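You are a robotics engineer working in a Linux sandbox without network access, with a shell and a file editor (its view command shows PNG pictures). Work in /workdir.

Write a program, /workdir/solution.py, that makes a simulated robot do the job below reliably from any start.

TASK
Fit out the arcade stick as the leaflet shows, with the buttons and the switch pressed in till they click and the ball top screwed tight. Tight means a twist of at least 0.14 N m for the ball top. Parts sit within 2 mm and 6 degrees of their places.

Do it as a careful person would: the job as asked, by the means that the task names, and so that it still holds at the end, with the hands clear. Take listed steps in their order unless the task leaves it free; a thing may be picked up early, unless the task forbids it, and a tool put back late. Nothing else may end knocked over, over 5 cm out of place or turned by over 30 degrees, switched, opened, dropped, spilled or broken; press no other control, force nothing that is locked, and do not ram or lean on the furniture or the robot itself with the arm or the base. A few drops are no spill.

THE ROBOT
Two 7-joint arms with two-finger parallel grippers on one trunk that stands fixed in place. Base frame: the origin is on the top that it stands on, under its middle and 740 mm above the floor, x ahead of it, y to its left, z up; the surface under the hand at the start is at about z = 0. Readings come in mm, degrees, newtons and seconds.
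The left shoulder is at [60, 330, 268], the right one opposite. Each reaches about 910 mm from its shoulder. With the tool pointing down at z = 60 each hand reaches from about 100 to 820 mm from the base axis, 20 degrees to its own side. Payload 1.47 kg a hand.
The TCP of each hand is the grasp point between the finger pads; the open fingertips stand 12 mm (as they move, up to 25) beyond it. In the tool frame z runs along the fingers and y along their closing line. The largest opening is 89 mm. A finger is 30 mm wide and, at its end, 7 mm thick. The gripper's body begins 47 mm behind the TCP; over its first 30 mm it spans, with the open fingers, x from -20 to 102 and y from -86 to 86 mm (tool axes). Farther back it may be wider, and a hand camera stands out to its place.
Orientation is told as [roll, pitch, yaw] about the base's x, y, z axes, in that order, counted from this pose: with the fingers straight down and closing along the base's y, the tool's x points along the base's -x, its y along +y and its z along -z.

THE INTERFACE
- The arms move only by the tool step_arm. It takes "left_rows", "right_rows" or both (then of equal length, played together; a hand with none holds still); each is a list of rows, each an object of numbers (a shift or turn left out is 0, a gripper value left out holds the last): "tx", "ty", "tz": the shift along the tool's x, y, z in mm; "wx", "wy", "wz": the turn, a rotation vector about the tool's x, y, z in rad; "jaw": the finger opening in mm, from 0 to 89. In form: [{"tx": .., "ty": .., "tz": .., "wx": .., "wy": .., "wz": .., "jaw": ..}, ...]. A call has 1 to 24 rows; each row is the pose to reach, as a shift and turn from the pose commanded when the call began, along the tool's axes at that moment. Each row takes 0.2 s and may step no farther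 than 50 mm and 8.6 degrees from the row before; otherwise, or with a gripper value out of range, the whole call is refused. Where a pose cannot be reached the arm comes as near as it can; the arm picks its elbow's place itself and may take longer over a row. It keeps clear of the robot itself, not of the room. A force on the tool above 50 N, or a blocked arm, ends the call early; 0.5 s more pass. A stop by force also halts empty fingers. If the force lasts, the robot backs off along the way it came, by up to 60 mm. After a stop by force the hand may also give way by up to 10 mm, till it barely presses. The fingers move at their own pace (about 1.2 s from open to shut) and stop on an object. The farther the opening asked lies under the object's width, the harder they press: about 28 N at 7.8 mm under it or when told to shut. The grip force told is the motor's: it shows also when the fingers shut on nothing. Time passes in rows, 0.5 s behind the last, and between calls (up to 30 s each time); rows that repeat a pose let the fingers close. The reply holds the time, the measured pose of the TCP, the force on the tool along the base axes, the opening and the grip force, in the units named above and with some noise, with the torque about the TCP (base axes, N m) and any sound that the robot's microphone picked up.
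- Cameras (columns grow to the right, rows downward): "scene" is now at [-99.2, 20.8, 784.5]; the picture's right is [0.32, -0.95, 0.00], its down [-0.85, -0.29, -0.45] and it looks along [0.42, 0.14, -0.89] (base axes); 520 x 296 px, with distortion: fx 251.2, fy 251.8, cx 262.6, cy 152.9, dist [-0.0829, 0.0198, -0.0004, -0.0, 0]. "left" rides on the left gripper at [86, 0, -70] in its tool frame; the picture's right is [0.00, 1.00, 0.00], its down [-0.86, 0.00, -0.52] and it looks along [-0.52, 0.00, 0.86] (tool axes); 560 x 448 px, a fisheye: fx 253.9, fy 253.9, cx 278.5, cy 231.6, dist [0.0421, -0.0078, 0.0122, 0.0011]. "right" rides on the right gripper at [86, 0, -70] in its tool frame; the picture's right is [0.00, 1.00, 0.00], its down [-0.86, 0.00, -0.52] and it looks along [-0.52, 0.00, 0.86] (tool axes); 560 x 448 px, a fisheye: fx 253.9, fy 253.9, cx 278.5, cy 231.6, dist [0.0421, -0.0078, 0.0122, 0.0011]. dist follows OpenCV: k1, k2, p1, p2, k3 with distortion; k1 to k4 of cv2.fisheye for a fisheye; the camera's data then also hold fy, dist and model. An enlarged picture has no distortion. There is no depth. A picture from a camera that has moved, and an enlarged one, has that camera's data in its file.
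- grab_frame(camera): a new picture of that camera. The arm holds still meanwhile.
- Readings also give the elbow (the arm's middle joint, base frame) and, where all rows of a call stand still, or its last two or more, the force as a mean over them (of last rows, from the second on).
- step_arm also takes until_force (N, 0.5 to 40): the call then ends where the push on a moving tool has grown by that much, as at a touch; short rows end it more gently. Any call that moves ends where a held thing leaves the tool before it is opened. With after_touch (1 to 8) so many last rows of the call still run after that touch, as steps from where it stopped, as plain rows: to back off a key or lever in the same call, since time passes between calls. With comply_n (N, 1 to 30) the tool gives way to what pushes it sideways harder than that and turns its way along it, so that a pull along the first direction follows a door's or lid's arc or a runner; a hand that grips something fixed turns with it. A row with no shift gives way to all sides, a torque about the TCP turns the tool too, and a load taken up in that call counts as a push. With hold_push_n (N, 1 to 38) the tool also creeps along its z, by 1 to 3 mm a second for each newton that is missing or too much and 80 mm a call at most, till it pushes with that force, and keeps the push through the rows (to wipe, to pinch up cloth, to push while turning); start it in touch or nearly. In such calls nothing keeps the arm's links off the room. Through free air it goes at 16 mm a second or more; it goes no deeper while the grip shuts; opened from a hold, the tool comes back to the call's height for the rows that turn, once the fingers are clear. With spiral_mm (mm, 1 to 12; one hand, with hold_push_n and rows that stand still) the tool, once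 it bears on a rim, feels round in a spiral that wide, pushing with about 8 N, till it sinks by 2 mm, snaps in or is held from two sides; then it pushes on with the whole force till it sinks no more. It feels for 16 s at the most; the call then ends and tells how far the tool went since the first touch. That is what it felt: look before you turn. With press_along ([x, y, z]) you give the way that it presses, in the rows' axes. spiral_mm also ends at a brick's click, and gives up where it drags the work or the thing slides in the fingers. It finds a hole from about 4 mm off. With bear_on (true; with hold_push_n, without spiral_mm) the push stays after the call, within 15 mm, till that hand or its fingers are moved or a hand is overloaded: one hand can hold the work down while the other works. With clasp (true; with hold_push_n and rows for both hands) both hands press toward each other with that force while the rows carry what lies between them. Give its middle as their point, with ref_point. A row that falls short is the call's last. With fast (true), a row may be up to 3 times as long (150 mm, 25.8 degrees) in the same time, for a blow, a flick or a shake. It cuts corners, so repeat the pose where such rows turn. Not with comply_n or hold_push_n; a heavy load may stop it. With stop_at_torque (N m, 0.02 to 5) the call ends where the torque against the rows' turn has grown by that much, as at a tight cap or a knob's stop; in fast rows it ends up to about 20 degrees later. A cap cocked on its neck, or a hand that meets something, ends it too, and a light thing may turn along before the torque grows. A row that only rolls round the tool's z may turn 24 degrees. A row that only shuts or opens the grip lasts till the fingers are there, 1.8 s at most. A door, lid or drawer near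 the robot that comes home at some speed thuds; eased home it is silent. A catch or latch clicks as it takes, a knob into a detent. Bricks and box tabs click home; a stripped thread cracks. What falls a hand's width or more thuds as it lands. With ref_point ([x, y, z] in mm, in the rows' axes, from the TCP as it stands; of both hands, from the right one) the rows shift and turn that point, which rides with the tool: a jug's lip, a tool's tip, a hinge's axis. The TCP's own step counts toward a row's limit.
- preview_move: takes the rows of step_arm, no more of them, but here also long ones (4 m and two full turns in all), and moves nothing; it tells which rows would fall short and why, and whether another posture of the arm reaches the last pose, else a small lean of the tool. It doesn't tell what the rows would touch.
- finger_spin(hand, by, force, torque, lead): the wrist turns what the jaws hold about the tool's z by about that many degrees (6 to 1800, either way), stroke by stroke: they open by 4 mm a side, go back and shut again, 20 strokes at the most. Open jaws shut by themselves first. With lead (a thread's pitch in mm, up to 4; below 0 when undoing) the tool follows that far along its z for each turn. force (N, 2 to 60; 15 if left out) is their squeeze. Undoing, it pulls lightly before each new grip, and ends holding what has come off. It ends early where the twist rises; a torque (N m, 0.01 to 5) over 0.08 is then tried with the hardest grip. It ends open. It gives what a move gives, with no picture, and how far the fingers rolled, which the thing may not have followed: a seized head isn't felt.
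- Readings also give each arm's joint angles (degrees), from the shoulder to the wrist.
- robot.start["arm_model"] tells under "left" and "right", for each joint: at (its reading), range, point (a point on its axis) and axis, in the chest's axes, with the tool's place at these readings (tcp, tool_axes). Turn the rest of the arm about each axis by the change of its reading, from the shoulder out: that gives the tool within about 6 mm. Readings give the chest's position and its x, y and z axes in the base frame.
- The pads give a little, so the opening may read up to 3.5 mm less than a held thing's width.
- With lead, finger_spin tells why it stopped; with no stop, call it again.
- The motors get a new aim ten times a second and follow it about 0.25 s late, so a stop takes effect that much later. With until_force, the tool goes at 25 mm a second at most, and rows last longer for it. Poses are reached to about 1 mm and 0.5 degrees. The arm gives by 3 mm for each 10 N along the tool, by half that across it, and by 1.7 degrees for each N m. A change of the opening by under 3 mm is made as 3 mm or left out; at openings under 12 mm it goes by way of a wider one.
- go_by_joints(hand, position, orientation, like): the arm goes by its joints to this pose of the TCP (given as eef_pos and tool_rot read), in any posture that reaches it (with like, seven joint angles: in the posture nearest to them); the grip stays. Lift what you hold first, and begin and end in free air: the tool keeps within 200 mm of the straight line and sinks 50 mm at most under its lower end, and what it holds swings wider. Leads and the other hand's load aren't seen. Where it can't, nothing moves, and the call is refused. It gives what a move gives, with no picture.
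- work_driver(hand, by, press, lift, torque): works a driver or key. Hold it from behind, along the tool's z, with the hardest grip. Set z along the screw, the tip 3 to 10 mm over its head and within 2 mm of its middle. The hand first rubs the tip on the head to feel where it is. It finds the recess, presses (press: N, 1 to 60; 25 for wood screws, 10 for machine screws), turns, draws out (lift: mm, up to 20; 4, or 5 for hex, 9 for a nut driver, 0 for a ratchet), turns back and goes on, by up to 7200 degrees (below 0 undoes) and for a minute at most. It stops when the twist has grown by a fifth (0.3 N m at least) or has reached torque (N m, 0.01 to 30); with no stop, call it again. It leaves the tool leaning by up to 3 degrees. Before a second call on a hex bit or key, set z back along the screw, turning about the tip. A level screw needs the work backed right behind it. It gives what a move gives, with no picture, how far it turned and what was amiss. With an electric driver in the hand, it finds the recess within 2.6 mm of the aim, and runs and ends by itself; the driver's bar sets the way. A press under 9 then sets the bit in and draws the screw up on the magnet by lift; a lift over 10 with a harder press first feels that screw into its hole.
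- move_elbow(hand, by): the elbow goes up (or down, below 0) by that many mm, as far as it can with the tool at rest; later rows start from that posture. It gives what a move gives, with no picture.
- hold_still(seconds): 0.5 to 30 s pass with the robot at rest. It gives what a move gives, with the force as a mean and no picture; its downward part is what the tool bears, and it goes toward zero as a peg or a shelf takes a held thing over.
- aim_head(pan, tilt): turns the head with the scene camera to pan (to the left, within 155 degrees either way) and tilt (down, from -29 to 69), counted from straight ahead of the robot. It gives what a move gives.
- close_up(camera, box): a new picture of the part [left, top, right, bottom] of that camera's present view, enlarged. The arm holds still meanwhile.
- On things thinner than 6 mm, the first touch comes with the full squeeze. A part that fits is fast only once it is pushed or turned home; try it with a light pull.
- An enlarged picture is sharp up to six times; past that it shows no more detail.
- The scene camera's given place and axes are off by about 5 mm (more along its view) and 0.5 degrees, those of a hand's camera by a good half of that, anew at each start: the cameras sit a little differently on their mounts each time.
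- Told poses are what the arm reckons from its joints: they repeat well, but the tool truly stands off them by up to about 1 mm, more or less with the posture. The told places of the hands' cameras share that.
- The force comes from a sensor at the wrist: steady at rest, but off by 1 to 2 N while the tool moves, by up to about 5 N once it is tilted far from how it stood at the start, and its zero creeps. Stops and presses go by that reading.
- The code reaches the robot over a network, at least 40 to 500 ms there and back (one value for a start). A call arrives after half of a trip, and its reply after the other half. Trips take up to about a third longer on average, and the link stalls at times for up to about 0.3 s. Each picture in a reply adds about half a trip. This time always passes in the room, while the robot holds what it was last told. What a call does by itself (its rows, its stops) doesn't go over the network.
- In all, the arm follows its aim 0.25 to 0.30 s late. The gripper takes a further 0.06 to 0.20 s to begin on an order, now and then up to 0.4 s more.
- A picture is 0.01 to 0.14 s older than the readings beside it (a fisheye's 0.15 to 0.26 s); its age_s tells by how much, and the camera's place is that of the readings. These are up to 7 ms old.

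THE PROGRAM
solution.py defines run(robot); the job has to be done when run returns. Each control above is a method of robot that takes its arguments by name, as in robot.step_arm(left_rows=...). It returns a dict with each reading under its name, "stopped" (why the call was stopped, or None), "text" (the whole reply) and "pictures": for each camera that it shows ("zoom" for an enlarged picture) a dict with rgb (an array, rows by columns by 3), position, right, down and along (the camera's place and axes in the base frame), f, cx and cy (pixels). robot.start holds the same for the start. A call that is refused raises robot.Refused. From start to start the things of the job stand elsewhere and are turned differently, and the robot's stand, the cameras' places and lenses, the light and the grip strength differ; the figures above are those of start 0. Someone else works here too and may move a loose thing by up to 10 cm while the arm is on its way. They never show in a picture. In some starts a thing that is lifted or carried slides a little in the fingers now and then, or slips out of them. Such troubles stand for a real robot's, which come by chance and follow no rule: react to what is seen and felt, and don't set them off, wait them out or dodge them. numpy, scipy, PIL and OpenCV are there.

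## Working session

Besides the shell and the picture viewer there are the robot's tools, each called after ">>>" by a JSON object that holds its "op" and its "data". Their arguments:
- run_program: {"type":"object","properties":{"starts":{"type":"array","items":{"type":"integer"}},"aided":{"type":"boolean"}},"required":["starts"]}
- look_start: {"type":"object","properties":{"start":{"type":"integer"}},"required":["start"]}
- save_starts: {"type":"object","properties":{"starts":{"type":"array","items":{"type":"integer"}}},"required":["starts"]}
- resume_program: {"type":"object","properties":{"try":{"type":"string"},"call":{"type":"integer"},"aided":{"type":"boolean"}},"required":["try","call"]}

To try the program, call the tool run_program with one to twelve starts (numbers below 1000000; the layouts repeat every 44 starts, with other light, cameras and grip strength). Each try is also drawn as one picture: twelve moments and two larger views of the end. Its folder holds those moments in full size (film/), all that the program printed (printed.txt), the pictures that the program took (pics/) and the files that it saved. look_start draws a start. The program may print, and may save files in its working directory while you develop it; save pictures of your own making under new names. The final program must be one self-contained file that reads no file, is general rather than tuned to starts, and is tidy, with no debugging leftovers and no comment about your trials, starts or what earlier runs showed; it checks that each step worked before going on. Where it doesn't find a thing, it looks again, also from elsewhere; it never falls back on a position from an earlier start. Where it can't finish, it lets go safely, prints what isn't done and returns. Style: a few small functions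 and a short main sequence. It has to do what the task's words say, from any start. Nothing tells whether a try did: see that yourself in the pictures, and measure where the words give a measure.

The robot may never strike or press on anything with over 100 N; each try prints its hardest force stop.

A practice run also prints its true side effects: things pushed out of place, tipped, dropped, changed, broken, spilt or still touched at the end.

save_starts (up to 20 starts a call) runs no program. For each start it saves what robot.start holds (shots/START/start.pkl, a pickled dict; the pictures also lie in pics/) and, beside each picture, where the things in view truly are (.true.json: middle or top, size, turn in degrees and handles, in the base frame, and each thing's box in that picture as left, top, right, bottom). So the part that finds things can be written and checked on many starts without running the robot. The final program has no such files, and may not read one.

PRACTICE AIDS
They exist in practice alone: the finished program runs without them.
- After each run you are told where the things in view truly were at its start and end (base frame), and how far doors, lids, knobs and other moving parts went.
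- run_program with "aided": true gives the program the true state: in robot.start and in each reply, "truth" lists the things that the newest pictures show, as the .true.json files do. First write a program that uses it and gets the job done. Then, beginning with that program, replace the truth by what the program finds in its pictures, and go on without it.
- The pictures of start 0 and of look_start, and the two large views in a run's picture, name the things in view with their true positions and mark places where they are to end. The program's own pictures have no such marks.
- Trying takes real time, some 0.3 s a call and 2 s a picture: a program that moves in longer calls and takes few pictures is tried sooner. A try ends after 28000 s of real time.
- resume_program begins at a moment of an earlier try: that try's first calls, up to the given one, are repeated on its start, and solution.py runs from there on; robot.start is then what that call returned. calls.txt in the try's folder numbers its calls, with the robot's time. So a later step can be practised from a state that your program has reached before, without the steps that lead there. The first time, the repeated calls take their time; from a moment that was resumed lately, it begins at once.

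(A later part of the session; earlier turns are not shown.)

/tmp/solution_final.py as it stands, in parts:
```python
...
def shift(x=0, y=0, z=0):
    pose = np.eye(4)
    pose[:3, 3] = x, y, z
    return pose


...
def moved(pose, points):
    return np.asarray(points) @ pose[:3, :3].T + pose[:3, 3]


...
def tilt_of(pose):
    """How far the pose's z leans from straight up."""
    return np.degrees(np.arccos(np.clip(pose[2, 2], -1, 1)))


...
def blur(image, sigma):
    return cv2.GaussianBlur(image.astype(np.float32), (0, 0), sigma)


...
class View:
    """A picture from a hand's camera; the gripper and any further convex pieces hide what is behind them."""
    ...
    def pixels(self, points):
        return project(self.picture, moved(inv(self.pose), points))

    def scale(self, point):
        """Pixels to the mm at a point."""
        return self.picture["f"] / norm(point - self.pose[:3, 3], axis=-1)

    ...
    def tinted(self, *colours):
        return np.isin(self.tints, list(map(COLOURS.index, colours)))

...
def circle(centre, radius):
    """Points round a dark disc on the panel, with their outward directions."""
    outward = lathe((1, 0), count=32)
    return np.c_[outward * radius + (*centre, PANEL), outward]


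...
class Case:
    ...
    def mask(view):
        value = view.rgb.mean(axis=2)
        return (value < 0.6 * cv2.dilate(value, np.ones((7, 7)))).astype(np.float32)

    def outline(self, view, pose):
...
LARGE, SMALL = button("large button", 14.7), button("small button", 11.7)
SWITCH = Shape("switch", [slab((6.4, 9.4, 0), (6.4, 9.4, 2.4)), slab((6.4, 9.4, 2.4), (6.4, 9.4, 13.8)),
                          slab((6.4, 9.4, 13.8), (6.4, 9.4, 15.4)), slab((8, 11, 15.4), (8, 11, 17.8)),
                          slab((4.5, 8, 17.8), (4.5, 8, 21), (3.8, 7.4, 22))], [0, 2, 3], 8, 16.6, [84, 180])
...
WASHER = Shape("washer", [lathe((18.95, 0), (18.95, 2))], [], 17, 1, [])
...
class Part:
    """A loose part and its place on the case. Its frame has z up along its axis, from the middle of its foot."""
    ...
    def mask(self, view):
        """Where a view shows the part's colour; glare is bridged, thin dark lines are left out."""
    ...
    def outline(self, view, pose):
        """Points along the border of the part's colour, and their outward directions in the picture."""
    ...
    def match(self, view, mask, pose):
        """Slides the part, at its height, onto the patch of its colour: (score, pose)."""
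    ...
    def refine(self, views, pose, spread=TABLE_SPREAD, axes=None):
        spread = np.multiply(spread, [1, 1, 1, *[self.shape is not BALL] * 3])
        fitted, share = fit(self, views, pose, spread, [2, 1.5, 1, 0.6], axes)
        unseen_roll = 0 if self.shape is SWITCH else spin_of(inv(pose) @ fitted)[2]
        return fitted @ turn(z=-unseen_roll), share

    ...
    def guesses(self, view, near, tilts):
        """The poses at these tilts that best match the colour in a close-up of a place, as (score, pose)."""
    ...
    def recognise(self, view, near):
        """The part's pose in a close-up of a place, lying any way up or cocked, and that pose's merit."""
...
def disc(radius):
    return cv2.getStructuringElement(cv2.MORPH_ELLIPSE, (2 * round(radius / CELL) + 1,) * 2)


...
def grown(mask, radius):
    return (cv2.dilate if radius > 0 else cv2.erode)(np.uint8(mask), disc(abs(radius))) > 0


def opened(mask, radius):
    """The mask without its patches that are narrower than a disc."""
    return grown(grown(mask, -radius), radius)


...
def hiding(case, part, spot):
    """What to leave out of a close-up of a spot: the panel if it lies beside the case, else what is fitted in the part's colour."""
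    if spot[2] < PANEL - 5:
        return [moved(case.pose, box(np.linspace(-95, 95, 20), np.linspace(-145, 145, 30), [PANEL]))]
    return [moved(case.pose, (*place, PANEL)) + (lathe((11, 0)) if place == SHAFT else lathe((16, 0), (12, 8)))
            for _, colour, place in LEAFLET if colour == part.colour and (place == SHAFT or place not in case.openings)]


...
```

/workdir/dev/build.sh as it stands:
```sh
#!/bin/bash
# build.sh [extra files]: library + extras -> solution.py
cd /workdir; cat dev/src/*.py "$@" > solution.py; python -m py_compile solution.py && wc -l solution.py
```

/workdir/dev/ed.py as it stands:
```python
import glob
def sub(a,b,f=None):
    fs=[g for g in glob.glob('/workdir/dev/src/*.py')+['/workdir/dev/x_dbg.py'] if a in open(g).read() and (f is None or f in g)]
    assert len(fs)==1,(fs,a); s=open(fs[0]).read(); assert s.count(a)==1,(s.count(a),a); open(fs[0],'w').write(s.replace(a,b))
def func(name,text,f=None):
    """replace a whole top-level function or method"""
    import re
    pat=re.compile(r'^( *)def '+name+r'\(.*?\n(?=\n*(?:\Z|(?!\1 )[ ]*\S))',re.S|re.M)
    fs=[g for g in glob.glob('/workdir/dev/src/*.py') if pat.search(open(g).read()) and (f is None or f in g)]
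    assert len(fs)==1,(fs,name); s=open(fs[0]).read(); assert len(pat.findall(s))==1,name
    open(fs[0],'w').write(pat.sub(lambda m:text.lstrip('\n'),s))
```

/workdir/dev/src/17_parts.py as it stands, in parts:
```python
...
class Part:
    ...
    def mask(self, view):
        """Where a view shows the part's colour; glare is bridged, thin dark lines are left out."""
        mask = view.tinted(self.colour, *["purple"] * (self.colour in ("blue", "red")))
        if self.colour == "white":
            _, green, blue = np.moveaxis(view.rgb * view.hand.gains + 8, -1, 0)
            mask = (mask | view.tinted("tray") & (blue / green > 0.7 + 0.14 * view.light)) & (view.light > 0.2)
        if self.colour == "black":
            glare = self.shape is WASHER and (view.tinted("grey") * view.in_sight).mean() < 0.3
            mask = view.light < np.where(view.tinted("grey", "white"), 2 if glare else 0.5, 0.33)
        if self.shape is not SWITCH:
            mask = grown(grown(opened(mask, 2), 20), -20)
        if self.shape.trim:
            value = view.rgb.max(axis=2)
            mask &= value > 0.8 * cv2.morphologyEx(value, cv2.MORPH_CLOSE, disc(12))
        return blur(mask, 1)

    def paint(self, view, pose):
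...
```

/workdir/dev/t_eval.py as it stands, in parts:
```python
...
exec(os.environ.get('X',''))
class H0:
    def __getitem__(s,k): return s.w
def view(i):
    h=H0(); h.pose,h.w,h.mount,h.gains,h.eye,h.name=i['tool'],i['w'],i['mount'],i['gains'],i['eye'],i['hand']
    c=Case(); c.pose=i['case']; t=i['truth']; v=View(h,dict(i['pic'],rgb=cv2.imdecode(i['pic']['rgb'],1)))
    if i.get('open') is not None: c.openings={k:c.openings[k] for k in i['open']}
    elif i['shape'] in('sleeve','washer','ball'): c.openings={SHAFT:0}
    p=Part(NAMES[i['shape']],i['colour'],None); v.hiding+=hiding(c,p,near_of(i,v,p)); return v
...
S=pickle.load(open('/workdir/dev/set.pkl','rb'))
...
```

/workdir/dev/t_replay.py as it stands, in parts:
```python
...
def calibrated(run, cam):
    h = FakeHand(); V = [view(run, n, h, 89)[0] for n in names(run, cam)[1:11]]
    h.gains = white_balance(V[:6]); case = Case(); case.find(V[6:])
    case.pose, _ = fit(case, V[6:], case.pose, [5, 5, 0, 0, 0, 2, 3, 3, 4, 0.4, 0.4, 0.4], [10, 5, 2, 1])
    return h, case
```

View /tmp/m.png

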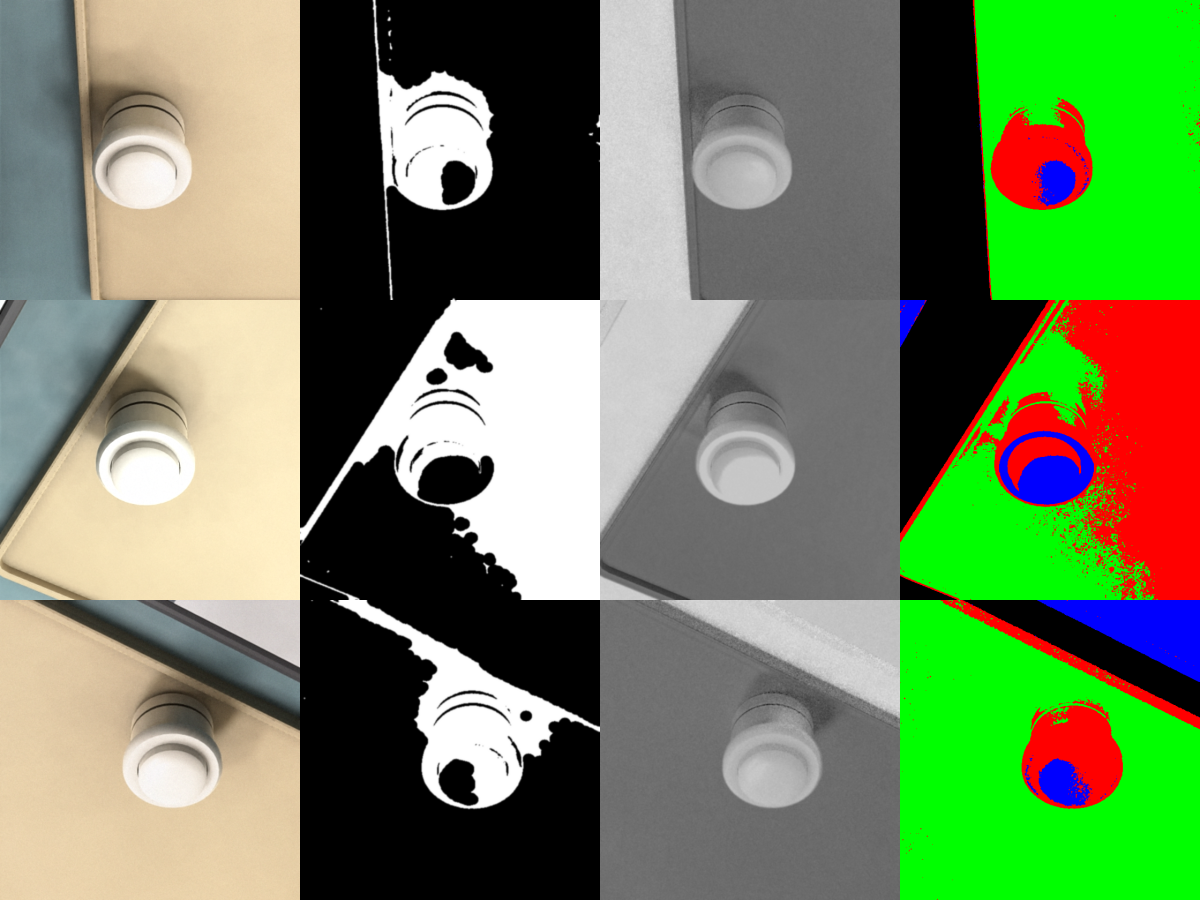

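```bash
cd /workdir; cat > dev/t_wstat.py <<'E'
exec(open('/workdir/dev/t_eval.py').read().split("if __name__=='__main__':\n    want")[0])
ks=[k for k,i in enumerate(S) if i['colour']=='white' and i['truth'] and i['w']>60]
print(len(ks))
for k in ks:
    i=S[k]; v=view(i); r,g,b=np.moveaxis(v.rgb*v.hand.gains+8,-1,0); q=b/g
    tray=v.tinted('tray')&(v.in_sight>0)
    t=i['truth']; c=np.array(t['centre']); u=v.pixels(c); s=v.scale(c)
    yy,xx=np.indices(q.shape); near=np.hypot(xx-u[0],yy-u[1])<9*s; far=np.hypot(xx-u[0],yy-u[1])>22*s
    if (tray&far).sum()<3000: print(k,i['run'],'no tray',np.round(c), np.percentile(q[near],[5,50,95]).round(2)); continue
    L=v.light
    f=lambda m: np.percentile(q[m],[5,50,95]).round(2) if m.sum()>50 else '-'
    print(k,i['run'],'tray%.2f'%(tray.mean()),f(tray&far),'shade',f(tray&far&(L<0.7)),'part',f(near),'pl',np.percentile(L[near],[5,95]).round(2),'max',np.percentile(v.rgb.max(axis=2),75).round())
E
python dev/t_wstat.py
```

```text
123
145 022_start0 tray0.02 [0.75 0.78 0.81] shade - part [0.92 0.93 0.95] pl [1.18 1.88] max 104.0
148 022_start0 no tray [495.  42.  14.] [0.89 0.94 0.96]
150 022_start0 no tray [407.  93.  62.] [0.93 0.94 0.96]
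151 022_start0 tray0.76 [0.79 0.81 0.82] shade [0.75 0.78 0.81] part [0.88 0.93 0.95] pl [0.75 1.22] max 176.0
153 022_start0 no tray [406.  93.  62.] [0.89 0.91 0.95]
154 022_start0 no tray [453. 111.  13.] [0.88 0.93 0.96]
155 022_start0 no tray [453. 111.  13.] [0.92 0.94 0.95]
157 022_start0 no tray [453. 111.  13.] [0.91 0.94 0.96]
159 022_start0 no tray [453. 111.  13.] [0.89 0.94 0.97]
160 022_start0 no tray [453. 111.  13.] [0.89 0.93 0.96]
161 022_start0 no tray [453. 111.  13.] [0.92 0.94 0.95]
163 022_start0 no tray [453. 111.  13.] [0.93 0.95 0.96]
164 022_start0 no tray [453. 111.  13.] [0.91 0.94 0.96]
166 022_start0 no tray [453. 111.  13.] [0.92 0.94 0.96]
168 022_start0 no tray [453. 111.  13.] [0.89 0.94 0.97]
169 022_start0 no tray [453. 111.  13.] [0.91 0.94 0.96]
171 022_start0 no tray [453. 111.  13.] [0.88 0.93 0.96]
172 022_start0 no tray [453. 111.  13.] [0.92 0.94 0.96]
173 022_start0 no tray [453. 111.  13.] [0.92 0.94 0.95]
175 022_start0 no tray [453. 111.  13.] [0.91 0.94 0.96]
207 022_start12 no tray [ 518. -307.   14.] [0.92 0.93 0.95]
212 022_start12 tray0.46 [0.78 0.8  0.82] shade [0.71 0.74 0.78] part [0.85 0.93 0.95] pl [0.81 1.36] max 173.0
289 022_start15 tray0.11 [0.77 0.81 0.82] shade [0.68 0.71 0.78] part [0.89 0.93 0.95] pl [0.71 1.5 ] max 155.0
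293 022_start15 tray0.71 [0.78 0.82 0.83] shade [0.7  0.73 0.79] part [0.82 0.93 0.96] pl [0.6  1.27] max 183.0
294 022_start15 tray0.84 [0.78 0.79 0.81] shade [0.71 0.79 0.81] part [0.85 0.93 0.94] pl [0.74 1.21] max 173.0
341 022_start2 no tray [ 508. -439.   14.] [0.92 0.93 0.95]
347 022_start2 tray0.67 [0.79 0.81 0.82] shade [0.78 0.8  0.82] part [0.87 0.94 0.97] pl [0.7  1.21] max 193.0
386 022_start3 no tray [ 516. -424.   14.] [0.9  0.94 0.97]
390 022_start3 tray0.50 [0.77 0.8  0.81] shade [0.76 0.8  0.81] part [0.91 0.94 0.95] pl [0.69 1.23] max 177.0
452 022_start7 no tray [ 245. -321.   14.] [0.91 0.94 0.96]
455 022_start7 no tray [ 205. -267.   14.] [0.89 0.93 0.95]
459 022_start7 tray0.55 [0.79 0.82 0.83] shade [0.7  0.73 0.81] part [0.87 0.94 0.96] pl [0.67 1.28] max 192.0
460 022_start7 tray0.71 [0.78 0.81 0.81] shade [0.76 0.79 0.82] part [0.86 0.93 0.95] pl [0.58 1.21] max 179.0
509 023_start0 tray0.12 [0.78 0.81 0.82] shade [0.76 0.79 0.81] part [0.89 0.94 0.97] pl [0.67 1.77] max 115.0
515 023_start0 tray0.60 [0.77 0.78 0.8 ] shade [0.73 0.75 0.79] part [0.87 0.93 0.95] pl [0.76 1.24] max 158.0
556 024_start11 tray0.07 [0.72 0.8  0.81] shade [0.7  0.72 0.75] part [0.9  0.93 0.95] pl [0.63 1.53] max 141.0
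558 024_start11 no tray [415.  83.  69.] [0.89 0.93 0.96]
567 024_start11 no tray [ 346. -285.   14.] [0.9  0.94 0.95]
673 024_start4 tray0.01 [0.7  0.74 0.85] shade - part [0.89 0.94 0.98] pl [0.57 1.63] max 151.0
677 024_start4 tray0.58 [0.78 0.82 0.83] shade [0.7  0.72 0.79] part [0.86 0.94 0.98] pl [0.69 1.24] max 205.0
678 024_start4 tray0.69 [0.77 0.81 0.82] shade [0.69 0.73 0.8 ] part [0.84 0.93 0.96] pl [0.67 1.25] max 191.0
679 024_start4 tray0.67 [0.78 0.8  0.82] shade [0.7  0.72 0.79] part [0.89 0.94 0.96] pl [0.75 1.26] max 186.0
682 024_start4 no tray [ 578. -184.   13.] [0.87 0.93 0.96]
683 024_start4 no tray [ 578. -184.   13.] [0.92 0.93 0.94]
684 024_start4 tray0.02 [0.8  0.82 0.84] shade [0.8  0.82 0.84] part [0.91 0.93 0.94] pl [0.47 1.64] max 148.0
685 024_start4 no tray [ 578. -184.   13.] [0.88 0.93 0.96]
686 024_start4 no tray [ 578. -184.   13.] [0.92 0.93 0.94]
687 024_start4 tray0.03 [0.79 0.82 0.84] shade [0.79 0.82 0.84] part [0.91 0.93 0.94] pl [0.46 1.64] max 133.0
688 024_start4 no tray [ 578. -184.   13.] [0.88 0.93 0.96]
689 024_start4 no tray [ 578. -184.   13.] [0.92 0.94 0.95]
690 024_start4 no tray [ 578. -184.   13.] [0.92 0.93 0.94]
691 024_start4 tray0.01 [0.58 0.74 0.93] shade [0.59 0.76 0.94] part [0.9  0.92 0.93] pl [0.6  1.07] max 220.0
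696 024_start4 no tray [ 578. -184.   13.] [0.88 0.93 0.96]
697 024_start4 no tray [ 578. -184.   13.] [0.91 0.94 0.95]
698 024_start4 no tray [ 578. -184.   13.] [0.91 0.93 0.94]
699 024_start4 no tray [ 578. -184.   13.] [0.92 0.93 0.94]
700 024_start4 no tray [ 578. -184.   13.] [0.88 0.93 0.96]
701 024_start4 no tray [ 578. -184.   13.] [0.91 0.94 0.96]
702 024_start4 tray0.01 [0.58 0.74 0.93] shade [0.59 0.76 0.93] part [0.9  0.92 0.93] pl [0.6  1.07] max 212.0
703 024_start4 no tray [ 578. -184.   13.] [0.92 0.94 0.95]
704 024_start4 no tray [ 578. -184.   13.] [0.91 0.93 0.94]
705 024_start4 no tray [ 578. -184.   13.] [0.88 0.93 0.95]
706 024_start4 no tray [ 578. -184.   13.] [0.91 0.94 0.96]
707 024_start4 no tray [ 578. -184.   13.] [0.92 0.93 0.94]
708 024_start4 tray0.01 [0.58 0.74 0.93] shade [0.59 0.76 0.93] part [0.9  0.92 0.93] pl [0.6  1.07] max 214.0
713 024_start4 no tray [ 578. -184.   13.] [0.88 0.93 0.95]
714 024_start4 no tray [ 578. -184.   13.] [0.91 0.93 0.94]
715 024_start4 tray0.01 [0.58 0.74 0.93] shade [0.59 0.76 0.93] part [0.9  0.92 0.93] pl [0.61 1.07] max 210.0
716 024_start4 no tray [ 578. -184.   13.] [0.91 0.92 0.93]
717 024_start4 no tray [ 578. -184.   13.] [0.88 0.93 0.96]
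718 024_start4 no tray [ 578. -184.   13.] [0.92 0.94 0.96]
719 024_start4 no tray [ 578. -184.   13.] [0.77 0.92 1.  ]
720 024_start4 no tray [ 578. -184.   13.] [0.93 0.94 0.95]
721 024_start4 no tray [ 578. -184.   13.] [0.91 0.93 0.95]
722 024_start4 no tray [ 578. -184.   13.] [0.92 0.94 0.95]
826 024_start8 tray0.73 [0.78 0.79 0.8 ] shade [0.76 0.77 0.8 ] part [0.9  0.93 0.94] pl [0.8  1.31] max 140.0
828 024_start8 no tray [424. 153.  69.] [0.92 0.94 0.95]
842 024_start8 tray0.89 [0.8  0.81 0.82] shade [0.77 0.79 0.79] part [0.84 0.93 0.95] pl [0.6  1.27] max 174.0
843 024_start8 tray0.90 [0.8  0.82 0.82] shade [0.75 0.77 0.79] part [0.82 0.92 0.95] pl [0.57 1.31] max 173.0
844 024_start8 tray0.84 [0.78 0.79 0.8 ] shade [0.75 0.76 0.78] part [0.91 0.93 0.94] pl [0.77 1.26] max 166.0
846 024_start8 no tray [ 320. -161.   14.] [0.91 0.94 0.96]
931 031_start11 tray0.04 [0.7  0.81 0.82] shade [0.69 0.71 0.76] part [0.89 0.93 0.96] pl [0.67 1.67] max 142.0
933 031_start11 tray0.25 [0.78 0.81 0.82] shade [0.73 0.78 0.82] part [0.9  0.94 0.96] pl [0.3  1.22] max 188.0
934 031_start11 tray0.21 [0.78 0.79 0.8 ] shade [0.75 0.78 0.82] part [0.91 0.94 0.95] pl [0.51 1.23] max 177.0
935 031_start11 tray0.20 [0.76 0.8  0.81] shade [0.73 0.78 0.81] part [0.91 0.94 0.96] pl [0.26 1.18] max 189.0
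936 031_start11 tray0.17 [0.77 0.79 0.8 ] shade [0.74 0.76 0.82] part [0.92 0.94 0.96] pl [0.52 1.4 ] max 161.0
937 031_start11 tray0.22 [0.78 0.79 0.8 ] shade [0.75 0.78 0.82] part [0.91 0.94 0.95] pl [0.52 1.23] max 184.0
938 031_start11 tray0.19 [0.76 0.8  0.81] shade [0.73 0.78 0.81] part [0.91 0.94 0.96] pl [0.26 1.18] max 181.0
939 031_start11 tray0.17 [0.77 0.79 0.8 ] shade [0.75 0.76 0.83] part [0.92 0.94 0.96] pl [0.49 1.4 ] max 174.0
940 031_start11 tray0.28 [0.8  0.82 0.83] shade [0.74 0.79 0.83] part [0.92 0.94 0.96] pl [0.25 1.11] max 206.0
941 031_start11 tray0.21 [0.78 0.79 0.8 ] shade [0.75 0.78 0.82] part [0.91 0.94 0.95] pl [0.51 1.23] max 183.0
942 031_start11 tray0.12 [0.75 0.79 0.81] shade [0.71 0.77 0.8 ] part [0.91 0.94 0.96] pl [0.37 1.66] max 127.0
943 031_start11 tray0.16 [0.76 0.79 0.8 ] shade [0.74 0.78 0.8 ] part [0.91 0.93 0.94] pl [0.77 1.33] max 154.0
944 031_start11 tray0.28 [0.79 0.81 0.82] shade [0.75 0.79 0.82] part [0.93 0.94 0.95] pl [0.34 1.09] max 189.0
945 031_start11 tray0.27 [0.79 0.81 0.82] shade [0.75 0.79 0.83] part [0.92 0.94 0.95] pl [0.26 1.11] max 187.0
946 031_start11 tray0.11 [0.76 0.79 0.81] shade [0.72 0.79 0.82] part [0.91 0.94 0.95] pl [0.33 1.61] max 138.0
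947 031_start11 tray0.17 [0.77 0.8  0.81] shade [0.74 0.79 0.83] part [0.91 0.94 0.95] pl [0.38 1.2 ] max 174.0
954 031_start11 no tray [ 346. -285.   14.] [0.9  0.94 0.95]
1087 031_start13 no tray [114. 116.  14.] [0.91 0.94 0.95]
1089 031_start13 no tray [375.  62.  69.] [0.9  0.93 0.95]
1093 031_start13 tray0.59 [0.8  0.81 0.82] shade [0.75 0.78 0.82] part [0.89 0.94 0.97] pl [0.67 1.16] max 220.0
1096 031_start13 tray0.33 [0.8  0.82 0.82] shade [0.69 0.83 0.91] part [0.9  0.93 0.95] pl [0.65 1.13] max 210.0
1098 031_start13 no tray [200. -65.  14.] [0.9  0.94 0.97]
1168 031_start14 no tray [ 159. -237.   14.] [0.9  0.93 0.94]
1169 031_start14 no tray [ 159. -237.   14.] [0.88 0.92 0.96]
1194 031_start14 no tray [ 420. -351.   14.] [0.9  0.94 1.  ]
1197 031_start14 no tray [ 436. -448.   13.] [0.92 0.95 0.99]
1199 031_start14 no tray [ 437. -448.   13.] [0.92 0.94 0.95]
1201 031_start14 no tray [ 488. -471.   14.] [0.91 0.95 0.99]
1299 031_start16 no tray [424. -72.  14.] [0.89 0.94 0.96]
1302 031_start16 no tray [422.   0.  14.] [0.89 0.94 0.96]
1305 031_start16 no tray [321. -12.  68.] [0.91 0.94 0.95]
1307 031_start16 no tray [157. -85.  14.] [0.91 0.94 0.97]
1318 031_start16 tray0.51 [0.76 0.78 0.8 ] shade [0.73 0.79 0.81] part [0.89 0.93 0.94] pl [0.71 1.29] max 169.0
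1460 031_start18 tray0.06 [0.78 0.81 0.81] shade [0.77 0.79 0.81] part [0.91 0.94 0.96] pl [0.73 1.53] max 138.0
1462 031_start18 tray0.02 [0.71 0.81 0.82] shade [0.7  0.72 0.76] part [0.89 0.93 0.95] pl [0.85 1.6 ] max 142.0
1466 031_start18 tray0.77 [0.79 0.81 0.82] shade [0.7  0.72 0.81] part [0.82 0.92 0.95] pl [0.66 1.19] max 187.0
1535 031_start6 no tray [ 259. -248.   14.] [0.9  0.94 0.95]
1538 031_start6 no tray [381.   7.  14.] [0.92 0.93 0.94]
1549 031_start6 no tray [  40. -129.   13.] [0.91 0.93 0.95]
1552 031_start6 no tray [ 590. -351.   13.] [0.93 0.93 0.94]
1554 031_start6 no tray [ 440. -230.   13.] [0.91 0.93 0.94]
1556 031_start6 no tray [ 488. -424.   14.] [0.91 0.93 0.94]
```

```bash
cd /workdir; time python dev/t_eval.py white; cat dev/src/30_bench.py
```

```text
('small button', True) pos 123 bad 6 merit [0.83 0.96 0.99] err [1.8  3.79] [0.62 1.09] | neg 17 [0.12 0.2  0.23 0.35] | conf 58 bad 1 [0.94 1.5 ] [0.57 1.45] t 0.8


# ---------------------------------------------------------------- the bench

CELL, CORNER = 2, np.array([-160, -760])
CELLS = np.moveaxis(np.mgrid[CORNER[0]:800:CELL, CORNER[1]:800:CELL, 0:1], 0, -1)[:, :, 0].astype(np.float32)
MARGINS = (0, 4, 10, 22)
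THING = 38


def disc(radius):
    return cv2.getStructuringElement(cv2.MORPH_ELLIPSE, (2 * round(radius / CELL) + 1,) * 2)


def within(point, radius):
    """The cells that lie this near a point."""
    return norm(CELLS[..., :2] - point[:2], axis=2) < radius


def grown(mask, radius):
    return (cv2.dilate if radius > 0 else cv2.erode)(np.uint8(mask), disc(abs(radius))) > 0


def opened(mask, radius):
    """The mask without its patches that are narrower than a disc."""
    return grown(grown(mask, -radius), radius)


class Bench:
    """A plan of the table made from several wide pictures: each cell's colour and how high things stand on it."""

    def __init__(self, views, case, hands):
        self.case, on_case = case, case.covers(CELLS)
        self.cells = CELLS + np.multiply.outer(11 + PANEL * on_case, (0, 0, 1))
        votes = sum(self.poll(view) for view in views)
        self.shares = dict(zip(COLOURS, votes / (votes.sum(axis=0) + 0.2)))
        taken = (self.shares["table"] + 0.5 * self.shares["tray"] < 0.22) & ~case.covers(CELLS, 6)
        self.large = opened(grown(grown(taken, 4), -4), 32)
        coloured = sum(self.shares[colour] for colour in COLOURS[4:]) > 0.4
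        self.things = (opened(taken, 4) & ~grown(self.large, 14) | grown(self.large, -12)
                       | grown(opened(coloured & ~case.covers(CELLS, 14), 2), 2))
        tray = opened(self.shares["tray"] > self.shares["table"], 6)
        rims = grown(tray, 2) & ~grown(tray, -2) | self.large
        self.fixed = np.max([4 * tray, 8 * rims, self.tall_things()], axis=0)
        mast = 150 * within((0, 0), 52) + 450 * (CELLS[..., 0] < 0) * (abs(CELLS[..., 1]) < 35)
        self.robot = np.float32(mast + sum(260 * within(hand.shoulder, 60) for hand in hands))
        self.update()

    def tall_things(self):
        """The heights of the leaflets that lean behind the case, and of the wall."""
        x = CELLS[..., 0]
        leaflets = self.large & (x > self.case.pose[0, 3] + 150)
        depth = x - np.maximum.accumulate(np.where(leaflets, CORNER[0], x))
        wall = x > x[opened(self.shares["table"] > 0.5, 20)].max()
        return np.maximum(leaflets * np.minimum(2.8 * depth + 11, 275), 1000 * wall)

    def update(self):
        """Works the heights out anew."""
        room = np.float32(np.max([self.fixed, THING * self.things, PANEL * self.case.covers(CELLS)], axis=0))
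        for place in self.case.filled():
            room[within(place, 17)] = PANEL + 8
        room[within(moved(self.case.pose, (*SHAFT, 0)), 8)] = SHAFT_TOP
        self.heights = np.maximum(room, self.robot)
        self.swollen = np.array([cv2.dilate(room, disc(4)), cv2.erode(self.heights, disc(4)),
                                 *(cv2.dilate(self.heights, disc(margin)) for margin in MARGINS)])

    def poll(self, view):
        """What one picture says of each cell's colour, weighted by how squarely it looks at it."""
        rays = view.pose[:3, 3] - self.cells
        hidden = self.case.covers(self.cells + rays * (PANEL - self.cells[..., 2:]) / rays[..., 2:])
        pixels = view.pixels(self.cells).astype(np.float32)
        weight = sample(view.in_sight, pixels) * np.clip(2.5 * rays[..., 2] / norm(rays, axis=2) - 1, 0, 1)
        weight[hidden & (self.cells[..., 2] < PANEL)] = 0
        labels = cv2.remap(np.uint8(view.labels), pixels, None, cv2.INTER_NEAREST)
        return np.equal.outer(range(len(COLOURS)), labels) * np.float32(weight)

    def spots(self, colour, radius):
        """Places where a patch of about this colour and radius lies, the likeliest first."""
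        def patches(share):
            inner, ring = disc(radius), disc(radius + 14) - np.pad(disc(radius + 6), 4)
            return cv2.filter2D(share, -1, inner / inner.sum()) - cv2.filter2D(share, -1, ring / ring.sum())

        score, on_panel = patches(self.shares[colour]), self.case.covers(CELLS, -8)
        doubtful = grown(self.large, -6) | (self.fixed > 20)
        if colour == "black":
            score = np.where(on_panel, score, patches(np.maximum(self.shares[colour], self.case.covers(CELLS))))
            doubtful |= self.case.covers(CELLS, 16) & ~self.case.covers(CELLS, -14)
        peaks = (score == cv2.dilate(score, disc(radius + 4))) & (score > 0.15) & ~grown(self.robot > 0, 10)
        score += np.where(doubtful, -0.6, on_panel * np.minimum(2 * score - 0.3, 0.6))
        score -= np.maximum(norm(CELLS[..., :2] - self.case.pose[:2, 3], axis=2) - 420, 0) / 400
        spots = []
        for spot in self.cells[peaks][np.argsort(-score[peaks])] - (0, 0, 9):
            if all(norm(other - spot) > 14 for other in spots + self.case.filled(or_open=colour == "black")):
                spots.append(spot)
        return spots

    def forget(self, point, radius):
        """Takes a part off the plan."""
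        self.things = opened(self.things & ~within(point, radius + 19), 2)
        for share in self.shares.values():
            share[within(point, radius + 8)] = 0
        self.update()

    def block(self, point):
        """Notes a thing that the pictures did not show."""
        self.things |= within(point, 30)
        self.update()

    def intrusion(self, points):
        """How deep the points reach into the room's things; then into these or the robot, for each of the MARGINS."""
        rows, columns = np.clip((points[:, :2] - CORNER) / CELL + 0.5, 0, np.subtract(CELLS.shape[:2], 1)).astype(int).T
        return np.maximum(self.swollen[:, rows, columns] - points[:, 2], 0).max(axis=1)
real	1m7.390s
user	2m7.106s
sys	0m3.631s
```

```bash
cd /workdir; cat > dev/t_37.py <<'E'
exec(open('/workdir/dev/t_replay.py').read())
import os
exec(os.environ.get('X',''))
run='042_start37'
H={c:calibrated(run,c) for c in ('right','left')}
h,case=H['right']
ims=[]
spot=np.array([308,-178,2.])
def draw(v,part,pose):
    im=v.picture['rgb'].copy(); P,N=part.outline(v,pose)
    for u in v.pixels(moved(pose,P)): cv2.circle(im,tuple(np.int32(u*16)),24,(255,0,0),-1,shift=4)
    return im
for n in ('254_zoom','323_zoom','403_zoom'):
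    v,p=view(run,n,h,70)
    part=Part(SMALL,'white',None)
    v.hiding=hiding(case,part,spot)
    m=part.mask(v)
    G=part.guesses(v,spot,[0,85,180])
    for s,g in G:
        pose,share=part.refine([v],g); print(n,'%.2f'%s,moved(g,part.middle),'%.0f'%tilt_of(g),'->','%.2f'%share,moved(pose,part.middle),'%.0f'%tilt_of(pose))
    g0=part.match(v,m,shift(*spot))
    print('upright',g0[0],g0[1][:3,3])
    pose,share=part.refine([v],g0[1])
    print(' recognise',part.recognise(v,spot)[1])
    row=[draw(v,part,g0[1]),draw(v,part,pose),np.dstack([m*255]*3)]
    ims.append(np.hstack([cv2.resize(np.uint8(x),(380,380),interpolation=cv2.INTER_AREA) for x in row]))
Image.fromarray(np.vstack(ims)).save('/tmp/m.png')
E
python dev/t_37.py
```

```text
254_zoom 0.73 [ 313.17 -173.83   15.5 ] 0 -> 0.27 [ 314.58 -174.42   18.79] 6
254_zoom 0.80 [ 314.67 -175.65   14.97] 85 -> 0.30 [ 314.58 -175.35   14.55] 75
254_zoom 0.79 [ 313.19 -176.24   14.97] 85 -> 0.32 [ 313.94 -176.07   16.19] 75
254_zoom 0.79 [ 315.41 -175.65   14.97] 85 -> 0.32 [ 313.92 -175.34   13.73] 87
254_zoom 0.79 [ 313.92 -174.44   14.97] 85 -> 0.30 [ 312.44 -173.34   13.08] 82
254_zoom 0.78 [ 313.18 -174.43   14.97] 85 -> 0.30 [ 310.39 -174.78   10.91] 92
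254_zoom 0.77 [ 313.93 -175.64   14.97] 85 -> 0.29 [ 314.11 -176.17   16.57] 77
254_zoom 0.74 [ 309.45 -172.6    15.5 ] 180 -> 0.34 [ 308.39 -172.86   14.34] 180
upright 0.7303541302680969 [ 313.17 -173.83    2.  ]
 recognise 0.2958689522004393
323_zoom 0.81 [ 300.22 -211.69   15.5 ] 0 -> 0.06 [ 302.41 -211.74   15.17] 13
323_zoom 0.81 [ 297.01 -213.53   14.97] 85 -> 0.00 [ 297.02 -212.33   15.03] 86
323_zoom 0.80 [ 302.79 -210.31   14.97] 85 -> 0.06 [ 299.23 -210.83   15.71] 85
323_zoom 0.80 [ 298.29 -212.82   14.97] 85 -> 0.05 [ 295.77 -213.86   15.54] 85
323_zoom 0.80 [ 300.91 -209.99   14.97] 85 -> 0.08 [ 297.64 -210.92   15.59] 89
323_zoom 0.80 [ 302.45 -211.19   14.97] 85 -> 0.06 [ 300.   -211.13   15.46] 87
323_zoom 0.80 [ 348.38 -186.27   14.97] 85 -> 0.00 [ 348.38 -186.27   14.97] 85
323_zoom 0.80 [ 300.81 -212.73   15.5 ] 180 -> 0.00 [ 300.55 -214.8    15.81] 179
upright 0.8080544471740723 [ 300.22 -211.69    2.  ]
 recognise 0.0561830154145846
403_zoom 0.76 [ 300.24 -167.02   15.5 ] 0 -> 0.19 [ 299.74 -167.35   15.61] 3
403_zoom 0.79 [ 302.03 -167.7    14.97] 85 -> 0.36 [ 302.1  -167.28   16.65] 90
403_zoom 0.78 [ 303.07 -167.09   14.97] 85 -> 0.34 [ 303.32 -167.76   14.98] 87
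403_zoom 0.77 [ 302.03 -167.7    14.97] 85 -> 0.28 [ 302.95 -168.4    12.96] 87
403_zoom 0.77 [ 302.77 -168.98   14.97] 85 -> 0.27 [ 303.24 -169.89   13.04] 81
403_zoom 0.77 [ 302.25 -169.29   14.97] 85 -> 0.29 [ 302.59 -169.37   14.94] 90
403_zoom 0.77 [ 303.44 -167.74   14.97] 85 -> 0.30 [ 303.22 -167.32   16.41] 86
403_zoom 0.76 [ 302.03 -167.71   15.5 ] 180 -> 0.41 [ 302.61 -169.21   15.46] 175
upright 0.7647865414619446 [ 300.24 -167.02    2.  ]
 recognise 0.3353618943929373
```

View /tmp/m.png

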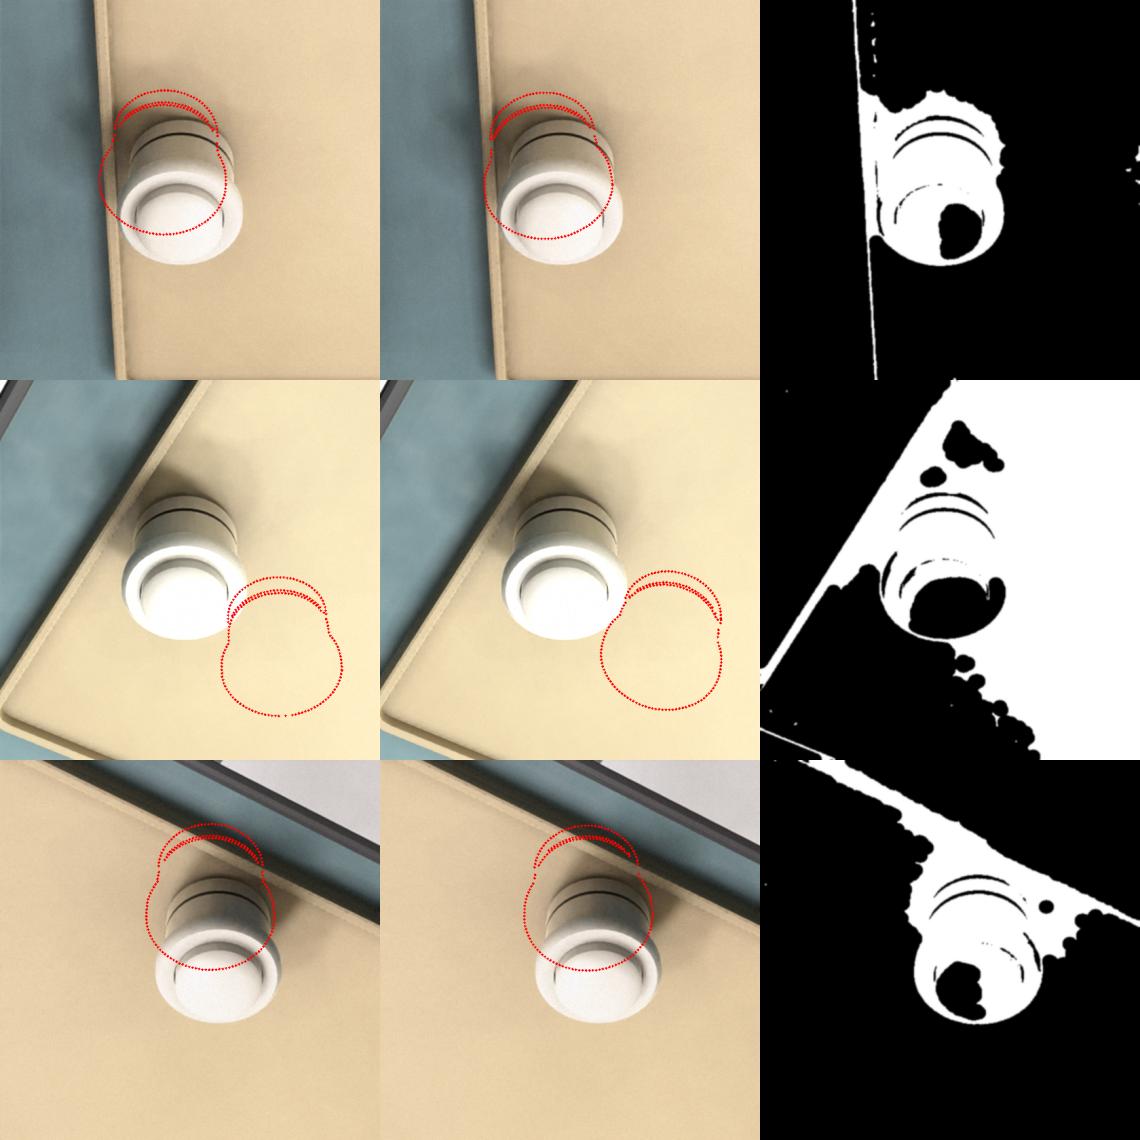

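```bash
cd /workdir; cp -r dev/src /tmp/src_042; python - <<'E'
import sys; sys.path.insert(0,'/workdir/dev')
from ed import *
sub('''        mask = view.tinted(self.colour, *["purple"] * (self.colour in ("blue", "red")))
        if self.colour == "white":
            _, green, blue = np.moveaxis(view.rgb * view.hand.gains + 8, -1, 0)
            mask = (mask | view.tinted("tray") & (blue / green > 0.7 + 0.14 * view.light)) & (view.light > 0.2)
        if self.colour == "black":
            glare = self.shape is WASHER and (view.tinted("grey") * view.in_sight).mean() < 0.3
            mask = view.light < np.where(view.tinted("grey", "white"), 2 if glare else 0.5, 0.33)
        if self.shape is not SWITCH:
            mask = grown(grown(opened(mask, 2), 20), -20)
        if self.shape.trim:
            value = view.rgb.max(axis=2)
            mask &= value > 0.8 * cv2.morphologyEx(value, cv2.MORPH_CLOSE, disc(12))
        return blur(mask, 1)
''','''        masks = [view.tinted(self.colour, *["purple"] * (self.colour in ("blue", "red")))]
        off_panel = (view.tinted("grey") * view.in_sight).mean() < 0.3
        if self.colour == "white":
            _, green, blue = np.moveaxis(view.rgb * view.hand.gains + 8, -1, 0)
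            pale = view.tinted("white", "tray") & (view.light > 0.2) | view.tinted("grey") & (view.light > 0.9) & off_panel
            masks = [pale & (blue / green > least) for least in (0.88, 0.7 + 0.14 * np.minimum(view.light, 1.2))]
        if self.colour == "black":
            glare = self.shape is WASHER and off_panel
            masks = [view.light < np.where(view.tinted("grey", "white"), 2 if glare else 0.5, 0.33)]
        if self.shape is not SWITCH:
            masks = [grown(grown(opened(mask, 2), 20), -20) for mask in masks]
        mask, value = np.mean(masks, axis=0), view.rgb.max(axis=2)
        if self.shape.trim:
            mask *= value > 0.8 * cv2.morphologyEx(value, cv2.MORPH_CLOSE, disc(12))
        return blur(mask, 1)
''')
E
dev/build.sh; python dev/t_37.py | grep -E "recognise|upright"; python - <<'E'
s=open('/workdir/dev/t_eval.py').read()
if 'AUG' not in s:
    s=s.replace("v=View(h,dict(i['pic'],rgb=cv2.imdecode(i['pic']['rgb'],1)))","v=View(h,dict(i['pic'],rgb=aug(cv2.imdecode(i['pic']['rgb'],1))))")
    s=s.replace("class H0:","""AUG=[float(x) for x in os.environ.get('AUG','1,1').split(',')]
def aug(im):
    if AUG==[1,1]: return im
    im=np.float32(im); m=im.mean(axis=2,keepdims=True); im=m+(im-m)*AUG[1]
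    return np.uint8(np.clip(im*AUG[0],0,255))
class H0:""")
    open('/workdir/dev/t_eval.py','w').write(s)
E
python dev/t_eval.py white
```

```text
1446 solution.py
upright 0.7833507657051086 [ 304.29 -177.97    2.  ]
 recognise 0.9303195012399083
upright 0.7836350798606873 [ 308.5  -181.82    2.  ]
 recognise 0.9189910325371041
upright 0.8185532093048096 [ 308.75 -179.29    2.  ]
 recognise 0.959754599172959
('small button', True) pos 123 bad 5 merit [0.84 0.97 0.99] err [1.84 3.81] [0.64 1.07] | neg 17 [0.17 0.2  0.23 0.34] | conf 58 bad 0 [0.93 1.44] [0.53 1.21] t 0.7
```

View /tmp/m.png

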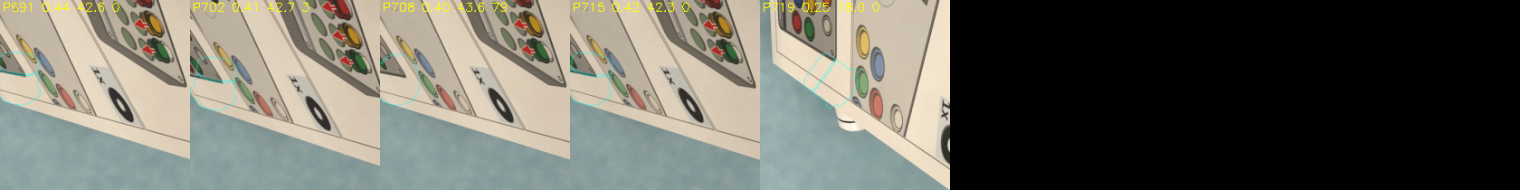

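```bash
cd /workdir; nproc; echo base; time python dev/t_eval.py small,large,switch,sleeve,washer,ball '03[1-9]_start(1[0-8])$' ; echo bright; AUG=1.3,0.9 python dev/t_eval.py small,large,switch,sleeve,washer,ball '03[1-9]_start(1[0-8])$'
```

```text
2
base
('ball', False) pos 26 bad 0 merit [0.92 0.99 1.  ] err [1.29 2.6 ] [0. 0.] | neg 39 [0.95 0.99 1.   1.  ] | conf 26 bad 1 [0.75 1.12] [0. 0.] t 0.1
('large button', False) pos 114 bad 4 merit [0.84 0.93 0.98] err [0.95 2.05] [0.47 2.29] | neg 25 [0.84 0.85 0.85 0.89] | conf 88 bad 0 [0.73 1.19] [0.52 1.4 ] t 0.7
('sleeve', False) pos 33 bad 10 merit [0.61 0.96 0.99] err [1.98 5.92] [1.44 7.71] | neg 3 [0.   0.47 0.76] | conf 20 bad 1 [0.59 1.12] [0.32 1.26] t 0.4
('small button', False) pos 27 bad 0 merit [0.78 0.91 0.96] err [1.5  3.45] [2.58 5.06] | neg 2 [0 0] | conf 13 bad 1 [0.69 1.22] [0.61 2.14] t 0.7
('small button', True) pos 36 bad 0 merit [0.93 0.97 0.99] err [1.72 3.31] [0.58 1.39] | neg 4 [0.   0.02 0.07 0.2 ] | conf 19 bad 0 [0.71 1.47] [0.56 1.39] t 0.8
('switch', False) pos 33 bad 1 merit [0.7  0.81 0.9 ] err [2.25 3.82] [0.86 2.02] | neg 5 [0.   0.24 0.29 0.31] | conf 14 bad 2 [0.75 2.43] [1.07 1.86] t 1.4
('washer', False) pos 49 bad 12 merit [0.5  0.81 0.98] err [2.21 5.91] [ 1.78 10.63] | neg 7 [0.39 0.9  0.98 1.  ] | conf 14 bad 0 [0.89 1.54] [0.83 2.68] t 0.1
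bright
('ball', False) pos 26 bad 0 merit [0.91 0.98 1.  ] err [1.47 2.74] [0. 0.] | neg 39 [0.93 0.97 1.   1.  ] | conf 26 bad 1 [0.75 1.12] [0. 0.] t 0.1
('large button', False) pos 114 bad 4 merit [0.83 0.93 0.97] err [0.95 2.22] [0.53 2.37] | neg 25 [0.84 0.84 0.84 0.9 ] | conf 88 bad 0 [0.73 1.18] [0.56 1.4 ] t 0.6
('sleeve', False) pos 33 bad 11 merit [0.59 0.96 0.99] err [1.95 6.05] [ 1.21 11.19] | neg 3 [0.   0.48 0.69] | conf 20 bad 1 [0.61 1.12] [0.37 1.33] t 0.4
('small button', False) pos 27 bad 0 merit [0.76 0.9  0.97] err [1.59 3.8 ] [2.69 5.13] | neg 2 [0 0] | conf 13 bad 1 [0.71 1.23] [0.83 2.13] t 0.7
('small button', True) pos 36 bad 2 merit [0.89 0.97 0.99] err [1.78 3.28] [0.64 1.58] | neg 4 [0.   0.   0.04 0.22] | conf 19 bad 2 [ 0.76 21.36] [ 0.73 21.14] t 0.7
('switch', False) pos 33 bad 0 merit [0.71 0.81 0.9 ] err [2.35 3.79] [0.86 2.05] | neg 5 [0.   0.27 0.31 0.31] | conf 14 bad 2 [0.74 2.41] [1.01 1.84] t 1.1
('washer', False) pos 49 bad 14 merit [0.39 0.81 0.98] err [2.43 5.97] [ 2.26 11.1 ] | neg 7 [0.41 0.9  0.98 1.  ] | conf 13 bad 0 [0.82 1.57] [0.89 2.79] t 0.1
real	2m32.922s
user	4m51.314s
sys	0m9.295s
```

```bash
cd /workdir; echo dark; AUG=0.6,1.1 python dev/t_eval.py small,large,switch,sleeve,washer,ball '03[1-9]_start(1[0-8])$'; echo brightwhite;  AUG=1.3,0.9 python dev/t_eval.py white
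```

```text
dark
('ball', False) pos 26 bad 0 merit [0.93 0.99 1.  ] err [1.25 2.55] [0. 0.] | neg 39 [0.99 1.   1.   1.  ] | conf 26 bad 1 [0.75 1.14] [0. 0.] t 0.1
('large button', False) pos 114 bad 3 merit [0.83 0.94 0.98] err [0.94 2.21] [0.48 2.03] | neg 25 [0.84 0.85 0.85 0.9 ] | conf 88 bad 0 [0.72 1.21] [0.52 1.4 ] t 0.6
('sleeve', False) pos 33 bad 10 merit [0.58 0.96 0.99] err [1.93 5.02] [1.4  7.37] | neg 3 [0.   0.48 0.72] | conf 20 bad 1 [0.59 1.14] [0.36 1.18] t 0.4
('small button', False) pos 27 bad 0 merit [0.79 0.9  0.94] err [1.5 3.6] [2.67 5.15] | neg 2 [0 0] | conf 13 bad 1 [0.69 1.21] [0.58 2.21] t 0.5
('small button', True) pos 36 bad 0 merit [0.92 0.97 0.99] err [1.59 3.15] [0.62 1.37] | neg 4 [0.   0.   0.04 0.2 ] | conf 19 bad 0 [0.71 1.48] [0.74 1.48] t 0.7
('switch', False) pos 33 bad 0 merit [0.7  0.81 0.89] err [2.16 3.85] [0.87 1.98] | neg 5 [0.   0.27 0.29 0.32] | conf 14 bad 2 [0.75 2.43] [1.09 1.83] t 1.0
('washer', False) pos 49 bad 12 merit [0.52 0.8  0.99] err [2.09 5.38] [1.77 9.88] | neg 7 [0.36 0.91 0.98 1.  ] | conf 14 bad 0 [0.88 1.54] [0.79 2.65] t 0.1
brightwhite
('small button', True) pos 123 bad 10 merit [0.83 0.96 0.99] err [1.92 4.31] [0.68 1.15] | neg 17 [0.22 0.22 0.25 0.35] | conf 57 bad 2 [0.93 1.53] [0.6  1.47] t 0.8
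```

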